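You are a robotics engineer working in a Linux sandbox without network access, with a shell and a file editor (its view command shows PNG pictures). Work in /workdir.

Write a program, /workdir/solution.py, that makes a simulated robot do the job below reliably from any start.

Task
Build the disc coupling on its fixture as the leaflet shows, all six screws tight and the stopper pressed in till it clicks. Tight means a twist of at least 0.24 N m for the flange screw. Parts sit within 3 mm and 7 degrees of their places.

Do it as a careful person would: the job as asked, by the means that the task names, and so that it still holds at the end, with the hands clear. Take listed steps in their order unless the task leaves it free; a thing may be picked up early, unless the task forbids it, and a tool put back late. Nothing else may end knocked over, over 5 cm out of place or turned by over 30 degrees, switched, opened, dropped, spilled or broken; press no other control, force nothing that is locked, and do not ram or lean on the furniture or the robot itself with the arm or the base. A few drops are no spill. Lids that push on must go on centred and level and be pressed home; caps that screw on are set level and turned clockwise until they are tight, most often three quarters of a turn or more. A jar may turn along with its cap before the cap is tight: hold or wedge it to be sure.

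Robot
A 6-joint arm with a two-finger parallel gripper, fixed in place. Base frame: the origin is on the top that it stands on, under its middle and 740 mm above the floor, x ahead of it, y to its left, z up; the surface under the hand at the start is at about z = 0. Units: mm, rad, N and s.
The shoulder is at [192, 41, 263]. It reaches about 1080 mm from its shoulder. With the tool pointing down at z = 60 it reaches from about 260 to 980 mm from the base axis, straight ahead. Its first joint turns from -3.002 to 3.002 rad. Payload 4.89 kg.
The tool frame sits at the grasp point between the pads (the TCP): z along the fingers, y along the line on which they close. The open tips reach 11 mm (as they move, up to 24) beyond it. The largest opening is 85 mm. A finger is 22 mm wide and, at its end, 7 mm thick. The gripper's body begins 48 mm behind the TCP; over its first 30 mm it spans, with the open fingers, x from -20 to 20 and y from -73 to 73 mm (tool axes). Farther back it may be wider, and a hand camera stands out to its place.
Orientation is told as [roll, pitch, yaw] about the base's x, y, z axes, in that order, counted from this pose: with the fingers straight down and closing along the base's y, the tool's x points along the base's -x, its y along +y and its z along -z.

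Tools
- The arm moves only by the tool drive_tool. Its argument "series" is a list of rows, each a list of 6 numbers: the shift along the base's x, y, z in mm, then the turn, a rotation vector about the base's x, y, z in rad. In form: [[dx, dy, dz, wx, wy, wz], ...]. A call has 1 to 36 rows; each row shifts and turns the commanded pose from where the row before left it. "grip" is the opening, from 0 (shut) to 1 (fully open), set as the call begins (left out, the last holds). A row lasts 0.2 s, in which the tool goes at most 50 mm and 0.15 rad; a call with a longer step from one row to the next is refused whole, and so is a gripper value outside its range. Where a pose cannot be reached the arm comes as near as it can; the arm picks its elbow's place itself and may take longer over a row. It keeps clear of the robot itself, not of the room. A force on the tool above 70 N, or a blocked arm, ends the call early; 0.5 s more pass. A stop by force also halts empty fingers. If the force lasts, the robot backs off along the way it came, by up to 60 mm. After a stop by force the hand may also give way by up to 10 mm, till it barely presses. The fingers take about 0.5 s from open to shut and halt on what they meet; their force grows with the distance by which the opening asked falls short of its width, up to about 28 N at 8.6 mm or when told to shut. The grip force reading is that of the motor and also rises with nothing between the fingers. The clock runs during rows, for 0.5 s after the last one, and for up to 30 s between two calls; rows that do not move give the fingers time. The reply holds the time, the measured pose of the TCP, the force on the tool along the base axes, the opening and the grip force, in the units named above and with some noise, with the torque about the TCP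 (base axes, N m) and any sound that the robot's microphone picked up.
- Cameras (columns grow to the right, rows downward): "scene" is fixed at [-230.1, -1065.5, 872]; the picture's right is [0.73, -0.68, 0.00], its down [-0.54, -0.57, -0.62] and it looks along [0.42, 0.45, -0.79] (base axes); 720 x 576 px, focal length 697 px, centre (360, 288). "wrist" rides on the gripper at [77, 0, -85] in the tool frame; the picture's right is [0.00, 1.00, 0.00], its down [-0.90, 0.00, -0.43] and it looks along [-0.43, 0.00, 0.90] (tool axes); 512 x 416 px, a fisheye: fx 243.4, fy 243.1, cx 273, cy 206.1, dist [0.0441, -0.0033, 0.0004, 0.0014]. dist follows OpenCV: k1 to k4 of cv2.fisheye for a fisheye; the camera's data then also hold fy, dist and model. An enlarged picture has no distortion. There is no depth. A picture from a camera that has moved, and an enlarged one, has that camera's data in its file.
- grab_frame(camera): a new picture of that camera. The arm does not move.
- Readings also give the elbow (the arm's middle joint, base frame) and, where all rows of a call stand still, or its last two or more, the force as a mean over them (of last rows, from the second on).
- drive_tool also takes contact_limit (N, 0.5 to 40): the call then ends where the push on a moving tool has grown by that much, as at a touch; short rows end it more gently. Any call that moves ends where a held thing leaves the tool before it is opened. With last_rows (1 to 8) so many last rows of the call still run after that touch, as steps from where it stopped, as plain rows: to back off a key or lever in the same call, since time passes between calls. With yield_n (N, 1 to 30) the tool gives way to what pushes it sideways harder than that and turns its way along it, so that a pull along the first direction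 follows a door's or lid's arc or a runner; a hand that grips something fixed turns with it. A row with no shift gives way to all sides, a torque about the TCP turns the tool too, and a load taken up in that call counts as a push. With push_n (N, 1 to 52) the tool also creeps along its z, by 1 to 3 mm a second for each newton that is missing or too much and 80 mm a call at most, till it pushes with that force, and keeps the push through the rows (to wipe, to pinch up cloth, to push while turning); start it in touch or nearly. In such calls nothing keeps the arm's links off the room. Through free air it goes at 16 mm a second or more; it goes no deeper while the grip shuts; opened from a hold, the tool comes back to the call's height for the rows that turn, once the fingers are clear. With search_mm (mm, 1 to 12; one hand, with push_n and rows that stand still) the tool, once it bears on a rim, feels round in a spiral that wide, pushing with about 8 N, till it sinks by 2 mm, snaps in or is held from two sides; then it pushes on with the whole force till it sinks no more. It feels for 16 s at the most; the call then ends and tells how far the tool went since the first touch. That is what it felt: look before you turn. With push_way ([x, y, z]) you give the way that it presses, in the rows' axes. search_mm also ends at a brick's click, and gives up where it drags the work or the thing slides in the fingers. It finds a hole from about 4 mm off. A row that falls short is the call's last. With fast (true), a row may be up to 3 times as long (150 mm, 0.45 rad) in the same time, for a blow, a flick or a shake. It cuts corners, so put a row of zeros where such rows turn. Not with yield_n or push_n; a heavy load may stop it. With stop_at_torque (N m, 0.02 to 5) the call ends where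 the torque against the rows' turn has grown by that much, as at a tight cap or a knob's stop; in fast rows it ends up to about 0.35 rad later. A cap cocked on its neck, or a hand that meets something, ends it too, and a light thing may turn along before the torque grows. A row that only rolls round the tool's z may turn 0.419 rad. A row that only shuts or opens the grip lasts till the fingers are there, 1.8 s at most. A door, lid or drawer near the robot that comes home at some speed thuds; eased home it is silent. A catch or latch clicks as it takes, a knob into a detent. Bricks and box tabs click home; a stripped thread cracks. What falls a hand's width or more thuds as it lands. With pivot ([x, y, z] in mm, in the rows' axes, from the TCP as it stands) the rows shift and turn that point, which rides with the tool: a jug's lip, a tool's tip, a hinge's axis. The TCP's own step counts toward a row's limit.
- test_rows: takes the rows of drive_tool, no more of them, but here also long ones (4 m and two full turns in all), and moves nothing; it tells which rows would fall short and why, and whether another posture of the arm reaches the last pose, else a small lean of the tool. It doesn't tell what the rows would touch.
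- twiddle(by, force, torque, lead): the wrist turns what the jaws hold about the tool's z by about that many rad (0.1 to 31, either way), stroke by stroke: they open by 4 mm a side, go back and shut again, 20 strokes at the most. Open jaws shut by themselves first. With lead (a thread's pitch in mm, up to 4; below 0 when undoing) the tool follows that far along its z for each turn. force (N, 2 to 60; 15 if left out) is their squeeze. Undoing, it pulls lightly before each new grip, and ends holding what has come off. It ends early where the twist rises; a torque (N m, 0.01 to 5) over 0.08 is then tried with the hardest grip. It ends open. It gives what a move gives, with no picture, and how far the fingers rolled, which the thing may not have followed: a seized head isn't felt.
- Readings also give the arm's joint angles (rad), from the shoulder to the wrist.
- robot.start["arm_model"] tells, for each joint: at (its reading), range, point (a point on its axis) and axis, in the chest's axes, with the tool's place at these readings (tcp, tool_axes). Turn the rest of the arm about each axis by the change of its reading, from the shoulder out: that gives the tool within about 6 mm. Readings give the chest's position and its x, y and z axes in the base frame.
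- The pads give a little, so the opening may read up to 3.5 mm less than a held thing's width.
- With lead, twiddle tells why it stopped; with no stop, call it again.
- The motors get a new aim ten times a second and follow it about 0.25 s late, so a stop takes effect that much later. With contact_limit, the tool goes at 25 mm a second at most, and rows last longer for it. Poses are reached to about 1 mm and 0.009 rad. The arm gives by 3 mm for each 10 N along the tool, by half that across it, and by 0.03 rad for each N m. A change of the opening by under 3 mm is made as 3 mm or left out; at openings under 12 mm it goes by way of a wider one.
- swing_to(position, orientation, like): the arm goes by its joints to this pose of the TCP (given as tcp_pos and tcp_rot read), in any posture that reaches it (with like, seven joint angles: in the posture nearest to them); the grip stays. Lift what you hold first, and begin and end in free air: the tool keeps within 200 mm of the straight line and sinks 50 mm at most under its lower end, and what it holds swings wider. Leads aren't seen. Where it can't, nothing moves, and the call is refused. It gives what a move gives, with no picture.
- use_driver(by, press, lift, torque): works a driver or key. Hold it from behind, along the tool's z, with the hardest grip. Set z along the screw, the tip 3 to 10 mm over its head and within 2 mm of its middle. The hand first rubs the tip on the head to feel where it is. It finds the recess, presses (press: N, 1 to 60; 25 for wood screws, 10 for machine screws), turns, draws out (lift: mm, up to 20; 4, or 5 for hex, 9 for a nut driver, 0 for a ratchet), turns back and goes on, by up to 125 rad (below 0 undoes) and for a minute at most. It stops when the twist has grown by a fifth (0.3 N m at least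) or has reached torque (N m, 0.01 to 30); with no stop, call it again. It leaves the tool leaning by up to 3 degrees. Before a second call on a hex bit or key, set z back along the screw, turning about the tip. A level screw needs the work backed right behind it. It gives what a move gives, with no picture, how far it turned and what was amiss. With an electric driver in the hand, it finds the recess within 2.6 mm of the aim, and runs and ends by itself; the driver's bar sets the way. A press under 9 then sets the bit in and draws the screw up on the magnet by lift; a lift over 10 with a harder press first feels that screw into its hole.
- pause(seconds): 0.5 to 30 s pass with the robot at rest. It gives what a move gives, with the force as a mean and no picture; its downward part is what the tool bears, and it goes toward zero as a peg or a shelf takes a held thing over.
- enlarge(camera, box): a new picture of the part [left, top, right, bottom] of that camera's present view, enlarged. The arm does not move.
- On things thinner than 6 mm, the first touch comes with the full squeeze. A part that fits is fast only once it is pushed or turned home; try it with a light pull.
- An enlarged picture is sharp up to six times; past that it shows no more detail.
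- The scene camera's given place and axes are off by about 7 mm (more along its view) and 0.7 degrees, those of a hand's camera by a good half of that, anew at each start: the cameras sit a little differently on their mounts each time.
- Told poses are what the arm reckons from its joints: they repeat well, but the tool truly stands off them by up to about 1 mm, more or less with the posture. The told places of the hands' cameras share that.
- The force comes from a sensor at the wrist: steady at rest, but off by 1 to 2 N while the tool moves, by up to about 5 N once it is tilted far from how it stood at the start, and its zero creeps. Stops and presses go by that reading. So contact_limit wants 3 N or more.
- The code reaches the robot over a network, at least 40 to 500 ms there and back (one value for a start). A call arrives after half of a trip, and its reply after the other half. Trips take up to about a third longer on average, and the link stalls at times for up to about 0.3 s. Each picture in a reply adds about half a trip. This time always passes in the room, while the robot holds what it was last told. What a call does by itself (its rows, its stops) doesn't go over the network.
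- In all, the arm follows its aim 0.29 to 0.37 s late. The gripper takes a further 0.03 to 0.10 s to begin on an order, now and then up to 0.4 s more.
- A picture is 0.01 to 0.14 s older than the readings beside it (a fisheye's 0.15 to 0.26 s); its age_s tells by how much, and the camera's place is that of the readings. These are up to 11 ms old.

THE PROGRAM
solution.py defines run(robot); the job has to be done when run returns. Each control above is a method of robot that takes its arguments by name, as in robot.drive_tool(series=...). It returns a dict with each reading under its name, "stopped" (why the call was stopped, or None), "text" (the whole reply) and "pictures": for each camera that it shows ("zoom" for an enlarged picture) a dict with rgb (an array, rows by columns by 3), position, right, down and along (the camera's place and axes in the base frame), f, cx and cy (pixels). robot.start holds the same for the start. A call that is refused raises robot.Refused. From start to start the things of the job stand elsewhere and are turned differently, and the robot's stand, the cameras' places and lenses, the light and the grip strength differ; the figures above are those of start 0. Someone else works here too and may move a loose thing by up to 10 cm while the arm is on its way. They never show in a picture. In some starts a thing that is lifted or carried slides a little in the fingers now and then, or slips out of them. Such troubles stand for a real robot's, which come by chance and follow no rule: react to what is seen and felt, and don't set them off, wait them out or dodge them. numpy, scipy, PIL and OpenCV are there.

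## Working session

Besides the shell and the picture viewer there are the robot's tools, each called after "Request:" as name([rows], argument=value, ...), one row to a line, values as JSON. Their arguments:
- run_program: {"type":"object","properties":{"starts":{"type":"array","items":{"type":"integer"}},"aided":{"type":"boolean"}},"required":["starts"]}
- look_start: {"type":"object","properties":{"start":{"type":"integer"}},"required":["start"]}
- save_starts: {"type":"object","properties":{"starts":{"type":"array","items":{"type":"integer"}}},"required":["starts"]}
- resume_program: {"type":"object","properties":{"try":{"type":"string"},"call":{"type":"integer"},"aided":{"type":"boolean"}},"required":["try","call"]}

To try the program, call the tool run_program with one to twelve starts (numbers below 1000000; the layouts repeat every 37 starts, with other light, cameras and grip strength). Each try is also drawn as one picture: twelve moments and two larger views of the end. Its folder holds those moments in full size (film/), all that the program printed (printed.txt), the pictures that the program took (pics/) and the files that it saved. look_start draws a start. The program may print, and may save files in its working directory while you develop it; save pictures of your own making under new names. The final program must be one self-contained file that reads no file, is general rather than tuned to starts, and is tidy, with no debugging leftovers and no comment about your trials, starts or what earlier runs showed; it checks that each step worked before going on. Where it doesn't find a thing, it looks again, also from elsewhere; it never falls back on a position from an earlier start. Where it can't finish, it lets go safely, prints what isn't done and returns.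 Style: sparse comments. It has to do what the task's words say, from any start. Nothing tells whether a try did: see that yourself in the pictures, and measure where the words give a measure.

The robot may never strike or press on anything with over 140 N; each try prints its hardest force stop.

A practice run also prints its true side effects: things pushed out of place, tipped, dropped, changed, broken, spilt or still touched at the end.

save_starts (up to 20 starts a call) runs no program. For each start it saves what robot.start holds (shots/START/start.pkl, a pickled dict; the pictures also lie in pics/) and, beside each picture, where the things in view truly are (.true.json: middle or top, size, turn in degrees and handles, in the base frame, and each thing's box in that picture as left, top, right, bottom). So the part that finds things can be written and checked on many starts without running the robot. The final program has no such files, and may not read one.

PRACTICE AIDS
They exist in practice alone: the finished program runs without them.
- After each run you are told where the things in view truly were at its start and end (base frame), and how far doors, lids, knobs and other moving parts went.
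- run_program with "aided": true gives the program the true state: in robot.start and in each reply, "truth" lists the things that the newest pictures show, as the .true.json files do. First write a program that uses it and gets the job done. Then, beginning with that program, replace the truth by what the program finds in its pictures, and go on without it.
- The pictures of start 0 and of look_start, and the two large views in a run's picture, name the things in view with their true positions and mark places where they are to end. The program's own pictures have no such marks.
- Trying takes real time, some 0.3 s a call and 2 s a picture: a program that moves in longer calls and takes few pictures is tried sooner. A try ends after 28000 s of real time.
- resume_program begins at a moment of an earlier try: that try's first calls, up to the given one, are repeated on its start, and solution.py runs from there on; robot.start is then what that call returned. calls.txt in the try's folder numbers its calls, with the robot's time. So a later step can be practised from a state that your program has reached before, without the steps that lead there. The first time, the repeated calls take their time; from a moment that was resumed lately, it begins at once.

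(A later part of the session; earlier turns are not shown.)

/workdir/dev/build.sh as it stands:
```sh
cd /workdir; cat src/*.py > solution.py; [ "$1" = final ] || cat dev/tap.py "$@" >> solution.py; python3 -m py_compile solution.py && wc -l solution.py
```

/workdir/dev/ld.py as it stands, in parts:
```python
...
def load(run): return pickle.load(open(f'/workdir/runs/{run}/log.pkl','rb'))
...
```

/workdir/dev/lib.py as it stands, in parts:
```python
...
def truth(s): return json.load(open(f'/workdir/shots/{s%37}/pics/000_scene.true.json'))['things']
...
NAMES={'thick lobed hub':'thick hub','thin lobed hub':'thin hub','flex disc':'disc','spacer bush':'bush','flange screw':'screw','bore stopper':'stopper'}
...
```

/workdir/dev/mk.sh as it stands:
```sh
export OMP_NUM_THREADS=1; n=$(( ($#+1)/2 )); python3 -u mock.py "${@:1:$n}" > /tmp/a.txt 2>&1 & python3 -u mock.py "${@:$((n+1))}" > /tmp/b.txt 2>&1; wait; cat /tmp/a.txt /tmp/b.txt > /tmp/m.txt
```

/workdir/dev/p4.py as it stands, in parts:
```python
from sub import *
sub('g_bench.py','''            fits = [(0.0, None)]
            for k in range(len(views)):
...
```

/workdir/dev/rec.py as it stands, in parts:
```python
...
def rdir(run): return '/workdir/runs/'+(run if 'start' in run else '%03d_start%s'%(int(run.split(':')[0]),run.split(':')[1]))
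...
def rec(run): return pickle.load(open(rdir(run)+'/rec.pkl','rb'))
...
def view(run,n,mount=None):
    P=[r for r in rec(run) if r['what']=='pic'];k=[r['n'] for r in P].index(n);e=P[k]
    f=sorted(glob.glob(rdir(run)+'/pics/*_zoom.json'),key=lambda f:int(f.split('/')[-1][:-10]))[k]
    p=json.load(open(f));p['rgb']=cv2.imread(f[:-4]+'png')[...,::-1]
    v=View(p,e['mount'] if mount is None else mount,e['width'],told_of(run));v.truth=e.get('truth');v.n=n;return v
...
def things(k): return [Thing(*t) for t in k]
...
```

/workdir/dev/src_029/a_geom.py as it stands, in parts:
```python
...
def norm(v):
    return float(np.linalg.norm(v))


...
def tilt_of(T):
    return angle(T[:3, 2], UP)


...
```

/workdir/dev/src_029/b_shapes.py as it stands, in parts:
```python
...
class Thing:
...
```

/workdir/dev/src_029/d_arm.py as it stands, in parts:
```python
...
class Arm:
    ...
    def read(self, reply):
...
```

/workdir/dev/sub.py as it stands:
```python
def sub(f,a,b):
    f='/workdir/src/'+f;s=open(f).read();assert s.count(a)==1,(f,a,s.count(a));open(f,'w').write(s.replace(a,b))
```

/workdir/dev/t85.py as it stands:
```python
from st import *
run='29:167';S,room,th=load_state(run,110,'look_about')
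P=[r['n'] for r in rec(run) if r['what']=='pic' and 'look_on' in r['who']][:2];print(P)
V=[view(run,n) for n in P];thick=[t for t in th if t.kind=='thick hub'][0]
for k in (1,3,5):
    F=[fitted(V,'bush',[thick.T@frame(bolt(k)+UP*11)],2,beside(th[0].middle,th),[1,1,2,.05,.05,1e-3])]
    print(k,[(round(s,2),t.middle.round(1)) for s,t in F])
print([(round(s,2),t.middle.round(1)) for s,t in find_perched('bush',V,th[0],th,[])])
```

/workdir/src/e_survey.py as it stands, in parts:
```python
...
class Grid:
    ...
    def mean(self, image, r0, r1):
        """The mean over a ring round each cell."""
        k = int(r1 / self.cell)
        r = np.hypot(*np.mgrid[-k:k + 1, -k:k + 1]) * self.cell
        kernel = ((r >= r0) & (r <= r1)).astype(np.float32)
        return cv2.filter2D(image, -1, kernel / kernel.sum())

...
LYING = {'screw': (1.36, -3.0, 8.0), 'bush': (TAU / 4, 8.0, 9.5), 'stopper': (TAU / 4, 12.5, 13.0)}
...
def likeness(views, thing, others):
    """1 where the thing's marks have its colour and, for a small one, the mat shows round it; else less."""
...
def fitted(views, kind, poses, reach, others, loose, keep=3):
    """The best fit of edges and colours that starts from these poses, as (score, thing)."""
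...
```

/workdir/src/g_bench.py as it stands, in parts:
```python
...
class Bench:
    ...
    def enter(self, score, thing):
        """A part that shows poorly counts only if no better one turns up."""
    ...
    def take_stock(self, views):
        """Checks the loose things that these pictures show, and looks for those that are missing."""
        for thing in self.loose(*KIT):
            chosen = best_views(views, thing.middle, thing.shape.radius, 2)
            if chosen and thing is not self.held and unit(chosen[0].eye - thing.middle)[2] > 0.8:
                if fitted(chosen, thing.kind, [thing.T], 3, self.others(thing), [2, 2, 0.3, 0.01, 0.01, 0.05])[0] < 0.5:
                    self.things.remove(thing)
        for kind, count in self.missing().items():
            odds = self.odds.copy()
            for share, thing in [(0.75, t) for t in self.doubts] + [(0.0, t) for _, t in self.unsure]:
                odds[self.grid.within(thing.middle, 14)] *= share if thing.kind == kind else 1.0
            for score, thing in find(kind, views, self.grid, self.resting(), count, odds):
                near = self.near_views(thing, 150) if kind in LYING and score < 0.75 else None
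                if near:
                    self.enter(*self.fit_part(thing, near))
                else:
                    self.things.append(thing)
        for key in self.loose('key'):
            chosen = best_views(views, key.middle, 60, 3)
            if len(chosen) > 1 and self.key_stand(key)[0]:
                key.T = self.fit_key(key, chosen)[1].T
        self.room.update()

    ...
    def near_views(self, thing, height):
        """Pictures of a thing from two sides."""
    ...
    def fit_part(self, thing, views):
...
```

```bash
cd /workdir/dev; cat > p5.py <<'E'
from sub import *
sub('g_bench.py','''                near = self.near_views(thing, 150) if kind in LYING and score < 0.75 else None
                if near:
                    self.enter(*self.fit_part(thing, near))
                else:
''','''                if kind in LYING and score < 0.75:
                    near = self.near_views(thing, 150)
                    self.enter(*(self.fit_part(thing, near) if near else (score, thing)))
                else:
''')
E
python p5.py; cat > t86.py <<'E'
from st import *
for run in sys.argv[1:]:
    kn=things(pickle.load(open(rdir(run)+'/redo.pkl','rb')));s=int(run.split(':')[1]);out=[]
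    TR=[(NAMES[t['name']],np.array(t['centre']),t['tilt']) for t in truth(s) if t['name'] in NAMES and 'centre' in t]
    for t in kn:
        c=[(norm(t.middle-p),tl) for k,p,tl in TR if k==t.kind]
        if c:
            e,tl=min(c)
            if e>3.5 or abs(tl-np.degrees(tilt_of(t.T)))>12: out.append('%s e%.1f tilt %.0f/%.0f'%(t.kind,e,np.degrees(tilt_of(t.T)),tl))
    print(run,len(kn),out)
E
python t86.py 29:141 29:142 29:143 29:144 29:145 29:148 28:126 28:127 28:128 28:129 29:151 29:155 29:159 29:160 29:167 29:170 28:130 28:132 28:134 28:135; python lg.py 29:167 -g 'look_on' | head -3; sed -i "s/if r\['what'\]=='pic' and 'look_on' in r\['who'\]\]\[:2\]/if r['what']=='pic' and 'look_on' in r['who']]/; s/^V=.*/V=[v for v in (view(run,n) for n in P[:16]) if v.inside(v.project(th[0].middle),120)][:2];thick=[t for t in th if t.kind=='thick hub'][0]/" t85.py; python t85.py
```

```text
29:141 20 []
29:142 20 []
29:143 20 []
29:144 20 []
29:145 20 []
29:148 20 []
28:126 20 []
28:127 20 []
28:128 20 []
28:129 20 []
29:151 20 []
29:155 20 []
29:159 20 []
29:160 20 []
29:167 20 []
29:170 20 []
28:130 20 []
28:132 20 []
28:134 20 []
28:135 20 []
#293 t484 arm_run[13] [782 -377.4 162.1] j6 1.20 F[1 0 -0.3] Tz0.0 w85.1
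#295 t490 arm_run[23] [807.3 -324.5 162.2] j6 -1.52 F[0 0 -0.3] Tz0.02 w85.1
#488 t933 arm_run[13] [597.8 -339.5 172.9] j6 1.14 F[-1 0 -0.6] Tz0.0 w84.7
[294, 296, 489, 491, 493, 495, 497, 499, 501, 503, 505, 507, 626, 628, 630, 632, 634, 636, 638, 640, 642, 644, 716, 718, 720, 722, 724, 726, 728, 730, 732, 734, 824, 826, 828, 830, 938, 940, 942, 944]
1 [(np.float64(0.34), array([ 575.9, -298.9,   39.3]))]
3 [(0.36, array([ 615.5, -345.7,   39.9]))]
5 [(np.float64(0.36), array([ 631.2, -283.2,   38.6]))]
[(np.float64(0.63), array([ 618.4, -381. ,    5.2])), (np.float64(0.48), array([ 541.4, -299.5,    5.7])), (0.42, array([ 597.7, -265.9,   28.6])), (np.float64(0.52), array([ 601.3, -245.1,    5. ])), (np.float64(0.33), array([ 610.9, -312.8,   48.1])), (np.float64(0.54), array([ 676.4, -324.1,    3.1])), (0.48, array([ 622.9, -364.6,   37.8])), (np.float64(0.35), array([ 611.8, -302.7,   38.8]))]
```

```bash
cd /workdir/dev; sed -i "s/run='29:167';S,room,th=load_state(run,110/run='29:160';S,room,th=load_state(run,108/" t85.py; python t85.py | tail -4 | cut -c1-300; bash build.sh; bash mk.sh 3 11 12 19 22 30; grep -E 'DONE|TROUBLE|Error|UNREACH' /tmp/m.txt
```

```text
1 [(0.95, array([ 192.2, -620.6,   39.9]))]
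3 [(0.92, array([ 192.4, -681. ,   39.5]))]
5 [(np.float64(0.37), array([ 246.5, -647.4,   38.6]))]
[(np.float64(0.57), array([ 188.8, -684.5,   26.9])), (0.94, array([ 192.6, -680.8,   40.2])), (0.6, array([ 195.7, -678. ,   50.2])), (np.float64(0.4), array([ 209.4, -653.8,   48.8])), (np.float64(0.55), array([ 168. , -597. ,    4.5])), (np.float64(0.4), array([ 246.4, -661.6,   52.7])), (np.floa
2598 solution.py
DONE 3 robot 509 s cpu 85
DONE 11 robot 452 s cpu 35
DONE 12 robot 537 s cpu 93
DONE 19 robot 488 s cpu 42
TROUBLE 22 look_about
DONE 30 robot 535 s cpu 112
```

```bash
cd /workdir/dev; cat mk.sh; awk '/^START 22/{f=1} /^TROUBLE 22/{print;f=0} f' /tmp/m.txt | tail -22 | cut -c1-200
```

```text
export OMP_NUM_THREADS=1; n=$(( ($#+1)/2 )); python3 -u mock.py "${@:1:$n}" > /tmp/a.txt 2>&1 & python3 -u mock.py "${@:$((n+1))}" > /tmp/b.txt 2>&1; wait; cat /tmp/a.txt /tmp/b.txt > /tmp/m.txt
START 22
  take thick hub r438 tilt0 lean0 w36 c0 -> z18 lean0
  take bush r592 tilt0 lean0 w19 c0 -> z29 lean0
  take bush r905 tilt0 lean0 w19 c0 -> z29 lean0
  take bush r845 tilt0 lean0 w19 c0 -> z29 lean0
  take disc r589 tilt0 lean0 w83 c0 -> z34 lean0
  take screw r712 tilt78 lean52 w18 c14 -> z59 lean26
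  take screw r539 tilt78 lean45 w18 c11 -> z59 lean33
  take screw r713 tilt78 lean39 w18 c9 -> z64 lean39
  take key r961 tilt1 lean19 w16 c6 -> z4 lean19
  take key r788 tilt0 lean0 w16 c1 -> z4 lean0
  take bush r778 tilt0 lean10 w19 c1 -> z43 lean10
  take bush r544 tilt0 lean10 w19 c5 -> z43 lean10
fitting a bush: the bush is not in sight
TROUBLE 22 look_about
```

```bash
cd /workdir/dev; python lg.py 29:170 -g 'DROP|!!|> take|> look_about|found|fit_part' -v hunted | cut -c1-150 | head -48 | tail -36
```

```text
63 found screw 0.86 [81.9 -536.9 8.7] y13.2 z[0.952 0.223 0.209] err[0.7 -0.1 -0.3] tilt78
63 found screw 0.84 [190.9 -704 8.7] y-144.1 z[-0.792 -0.573 0.209] err[-0.4 -0.4 -0.4] tilt78
63 found bush 0.83 [55.2 -778.3 0.1] y0.0 err[0.2 0.7 0.1] tilt0
63 found bush 0.79 [106 -589.9 0] y0.0 err[0 0.1 0] tilt0
63 found bush 0.79 [206.8 -831.8 0] y-0.0 err[-0.2 0.2 0] tilt0
63 found bush 0.76 [146.8 -537.1 0] y-0.0 err[-0.2 -0.1 0] tilt0
63 found bush 0.74 [21.4 -705.1 0] y0.0 err[-0.6 -0.1 0] tilt0
63 found bush 0.74 [173.3 -897.6 0] y-0.0 err[0.3 0.4 0] tilt0
67 (fit_part) bush 0.66 [0.06 -0.03 -0.03] [0 0 0] err[-0.5 -0.2 0] tilt0
71 (fit_part) bush 0.84 [-0.34 -0.11 -0.03] [0 0 0] err[-0.1 0.3 0] tilt0
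71 > look_about [209.99 -599.78 23.43] [42]
78 found bush 0.40 [289.4 -222 0] y0.0 err[142.4 315 0] tilt0
78 > take <thick hub [128.7 -432.6 0.2] y89.8 z[-0.001 0 1]> <grip lean0 w36/60 c0>
80 (fit_part) thick hub 0.87 [0.72 -0.12 0.13] [0 0 -0.002] err[-0.6 0.3 0.3] tilt0
95 > take <bush [106 -589.9 0] y0.0> <grip lean0 w19/34 c0>
97 (fit_part) bush 0.02 [-6.05 -4.9 0] [0 0 0] err[-47.1 -57.8 0] tilt0
97 < take !! the bush is not where it was
97 < fetch !! the bush is not where it was
97 > look_about [105.96 -589.91 7.96]
104 found bush 0.92 [113.3 -511.9 0] y-0.0 err[0.3 0.1 0] tilt0
104 > take <bush [206.8 -831.8 0] y-0.0> <grip lean0 w19/34 c0>
106 (fit_part) bush 0.89 [0.08 -0.1 -0.03] [0 0 0] err[-0.1 0.1 0] tilt0
121 > take <bush [172.9 -897.7 0] y0.0> <grip lean0 w19/34 c0>
123 (fit_part) bush 0.87 [0.26 0.15 -0.04] [0 0 0] err[0.2 0.4 0] tilt0
138 > take <bush [113.3 -511.9 0] y-0.0> <grip lean0 w19/34 c0>
140 (fit_part) bush 0.83 [-0.27 -0.52 -0.02] [0 0 0] err[0 -0.5 0] tilt0
146 DROP bush at [245.1 -599.6 80.7] y0.0 z[0.003 -0.002 1] local [-35 0 81]
148 < insert !! the bush slipped from the fingers
148 > look_about [244.8 -600 109.7]
155 found bush 0.70 [23.6 -704.1 0] y0.0 err[1.6 0.9 0] tilt0
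159 (fit_part) bush 0.76 [-1.93 -0.75 0] [0 0 0] err[-0.3 0.1 0] tilt0
159 > take <bush [55.2 -778.3 0.1] y0.0> <grip lean0 w19/34 c0>
161 (fit_part) bush 0.94 [-0.44 -0.08 -0.04] [0 0 0] err[-0.3 0.6 0] tilt0
181 < set_down !! the bush had to be put down
181 > look_about [-20.01 -609.87 0.06]
188 found bush 0.78 [-20.5 -611.2 0] y0.0 err[-0.5 -0.2 0] tilt0
```

```bash
cd /workdir/dev; cat > t87.py <<'E'
from st import *
rows=[]
for d in sorted(glob.glob('/workdir/runs/029*')):
    run=d.split('/')[-1];R=rec(run);P={r['n']:r for r in R if r['what']=='pic'};seen=set()
    L=open(d+'/log.txt').read().split('\n');q=[]
    for i,l in enumerate(L):
        if l.startswith('    found '):
            w=l.split()
            if w[1] in LYING and float(w[2])<0.75: q.append((w[1],float(w[2])))
        if 'fitted(fit_part)' in l and 'take_stock>near_views' in L[i-1] and q:
            k,s=q.pop(0) if False else q[-1];n=int(L[i-1].split()[0][1:])
            f=[x for x in R if x['what']=='fit' and x['n']==n and x['who']=='fit_part'][0]
            V=[view(run,m) for m in (n-2,n) if m in P]
            t=Thing(f['kind'],f['T0']);key=(t.kind,*(t.middle/8).round())
            if key in seen: continue
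            seen.add(key)
            class B(Bench):
                def __init__(s): pass
                def others(s,t): return things(f['others'])
            sc,fit=B().fit_part(t,V)
            e=min([norm(fit.middle-x['centre']) for v in V for x in v.truth or [] if NAMES.get(x['name'])==t.kind]+[99])
            rows.append((t.kind,e<4,round(sc,2),round(np.degrees(tilt_of(fit.T))),run[-3:],n))
for k in LYING:
  for real in (1,0): print(k,'real' if real else 'phantom',sorted([(float(r[2]),r[3]) for r in rows if r[0]==k and r[1]==real]))
E
export OMP_NUM_THREADS=1; timeout 550 python t87.py; python rec.py 29:170 65 67 71 h330
```

```text
Traceback (most recent call last):
  File "/workdir/dev/t87.py", line 12, in <module>
    f=[x for x in R if x['what']=='fit' and x['n']==n and x['who']=='fit_part'][0]
      ~~~~~~~~~~~~~~~~~~~~~~~~~~~~~~~~~~~~~~~~~~~~~~~~~~~~~~~~~~~~~~~~~~~~~~~~~^^^
IndexError: list index out of range
```

View /workdir/v/o.png

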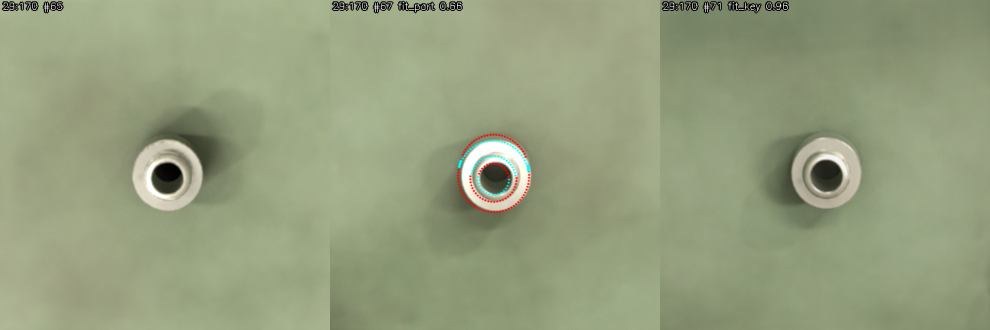

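```bash
cd /workdir/dev; sed -i "s/            f=\[x for x in R if x\['what'\]=='fit' and x\['n'\]==n and x\['who'\]=='fit_part'\]\[0\]/            f=[x for x in R if x['what']=='fit' and x['n']==n and x['who']=='fit_part']\n            if not f: continue\n            f=f[0]/; s/round(sc,2),round/(round(sc,2),round(likeness(V,fit,things(f['others'])),2)),round/; s/(float(r\[2\]),r\[3\])/(float(r[2][0]),float(r[2][1]),r[3])/" t87.py; export OMP_NUM_THREADS=1; timeout 550 python t87.py
```

```text
screw real [(0.55, 1.0, 96), (0.58, 0.75, 115), (0.66, 1.0, 78), (0.67, 1.0, 78), (0.69, 1.0, 78), (0.69, 1.0, 78), (0.69, 1.0, 106), (0.72, 1.0, 78), (0.73, 1.0, 78), (0.76, 1.0, 78), (0.78, 1.0, 78)]
screw phantom [(0.01, 0.03, 78), (0.03, 0.09, 78), (0.04, 0.12, 78), (0.11, 0.33, 177), (0.12, 0.37, 76), (0.19, 0.34, 57), (0.21, 0.25, 78), (0.28, 0.68, 74), (0.28, 0.75, 178), (0.28, 0.89, 174), (0.31, 0.91, 78), (0.34, 0.81, 177), (0.55, 1.0, 174)]
bush real [(0.47, 1.0, 0), (0.47, 1.0, 0), (0.48, 1.0, 0), (0.48, 1.0, 0), (0.51, 1.0, 0), (0.52, 1.0, 0), (0.57, 1.0, 90), (0.58, 1.0, 0), (0.61, 1.0, 0), (0.63, 1.0, 90), (0.64, 1.0, 0), (0.64, 1.0, 0), (0.64, 1.0, 90), (0.64, 1.0, 90), (0.66, 1.0, 0), (0.66, 1.0, 0), (0.66, 1.0, 0), (0.67, 1.0, 0), (0.68, 1.0, 0), (0.71, 1.0, 0), (0.72, 1.0, 90), (0.73, 1.0, 0), (0.74, 1.0, 0), (0.74, 1.0, 0), (0.77, 1.0, 0), (0.84, 1.0, 0), (0.87, 1.0, 0), (0.9, 1.0, 0), (0.92, 1.0, 0)]
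bush phantom [(0.03, 0.11, 0), (0.03, 0.11, 0), (0.03, 0.11, 0), (0.03, 0.12, 0), (0.03, 0.15, 0), (0.06, 0.21, 0), (0.06, 0.25, 0), (0.11, 0.27, 90), (0.16, 0.27, 42), (0.16, 0.64, 90), (0.17, 0.37, 0), (0.19, 0.7, 19), (0.21, 0.27, 90), (0.23, 0.28, 0), (0.24, 0.9, 90), (0.26, 0.9, 90), (0.33, 0.65, 0), (0.48, 0.66, 25)]
stopper real [(0.63, 1.0, 180), (0.75, 1.0, 0)]
stopper phantom [(0.3, 0.93, 90)]
```

```bash
cd /workdir/dev; python - <<'E'
s=open('t87.py').read()
s=s.replace("sc,fit=B().fit_part(t,V)","F=[B().fit_part(t,[v]) for v in V];sc=np.mean([x[0] for x in F]);fit=max(F,key=lambda x:x[0])[1];tt=[x['tilt'] for v in V for x in v.truth or [] if NAMES.get(x['name'])==t.kind and norm(fit.middle-x['centre'])<4]")
s=s.replace("round(likeness(V,fit,things(f['others'])),2)","(tt+[-1])[0]")
s=s.replace("for d in sorted(glob.glob('/workdir/runs/029*')):","for d in sorted(glob.glob('/workdir/runs/029*'))[int(sys.argv[1])::2]:")
open('t87.py','w').write(s)
E
export OMP_NUM_THREADS=1; (python t87.py 0 > /tmp/a.txt & python t87.py 1 > /tmp/b.txt; wait); cat /tmp/a.txt /tmp/b.txt | sort
```

```text
bush phantom [(0.03, -1.0, 0), (0.1, -1.0, 90), (0.15, -1.0, 0), (0.18, -1.0, 17), (0.26, -1.0, 25), (0.6, -1.0, 0)]
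bush phantom [(0.04, -1.0, 0), (0.1, -1.0, 90), (0.1, -1.0, 90), (0.11, -1.0, 42), (0.12, -1.0, 27), (0.13, -1.0, 29), (0.14, -1.0, 90), (0.16, -1.0, 0), (0.17, -1.0, 47), (0.3, -1.0, 17), (0.32, -1.0, 90), (0.36, -1.0, 18), (0.46, -1.0, 19)]
bush real [(0.44, 0.0, 0), (0.45, 0.0, 0), (0.73, 90.0, 90), (0.73, 90.0, 90), (0.74, 90.0, 90), (0.74, 90.0, 90), (0.78, 90.0, 90), (0.79, 90.0, 90), (0.79, 90.0, 90), (0.81, 0.0, 0), (0.82, 0.0, 0), (0.82, 0.0, 0), (0.89, 0.0, 0), (0.89, 0.0, 0), (0.9, 0.0, 0)]
bush real [(0.46, 0.0, 0), (0.57, 0.0, 0), (0.61, 0.0, 0), (0.63, 0.0, 0), (0.78, 0.0, 0), (0.79, 0.0, 0), (0.81, 0.0, 0), (0.81, 0.0, 0), (0.87, 0.0, 0), (0.88, 0.0, 0), (0.89, 0.0, 0), (0.91, 0.0, 0), (0.91, 0.0, 0)]
screw phantom [(0.01, -1.0, 78), (0.17, -1.0, 78), (0.33, -1.0, 37), (0.38, -1.0, 178), (0.44, -1.0, 174), (0.6, -1.0, 76)]
screw phantom [(0.02, -1.0, 78), (0.04, -1.0, 78), (0.07, -1.0, 174), (0.28, -1.0, 176), (0.32, -1.0, 76), (0.37, -1.0, 177), (0.38, -1.0, 78), (0.56, -1.0, 173)]
screw real [(0.73, 78.0, 78), (0.74, 78.0, 78), (0.77, 78.0, 78), (0.78, 104.0, 105), (0.82, 78.0, 78), (0.82, 98.0, 98), (0.84, 78.0, 78)]
screw real [(0.75, 78.0, 78), (0.8, 78.0, 78), (0.86, 78.0, 78)]
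stopper phantom [(0.34, -1.0, 90)]
stopper phantom []
stopper real [(0.77, 180.0, 180), (0.9, 0.0, 0)]
stopper real []
```

```bash
cd /workdir/dev; cat > p6.py <<'E'
from sub import *
sub('g_bench.py','''                    near = self.near_views(thing, 150)
                    self.enter(*(self.fit_part(thing, near) if near else (score, thing)))
''','''                    fits = [self.fit_part(thing, [view]) for view in self.near_views(thing, 150)] or [(score, thing)]
                    self.enter(np.mean([fit[0] for fit in fits]), max(fits, key=lambda fit: fit[0])[1])
''')
E
python p6.py; bash build.sh; cd ..; python -c "import solution" ; rm -f log.txt; grep -c DROP solution.py
```

```text
2598 solution.py
0
```

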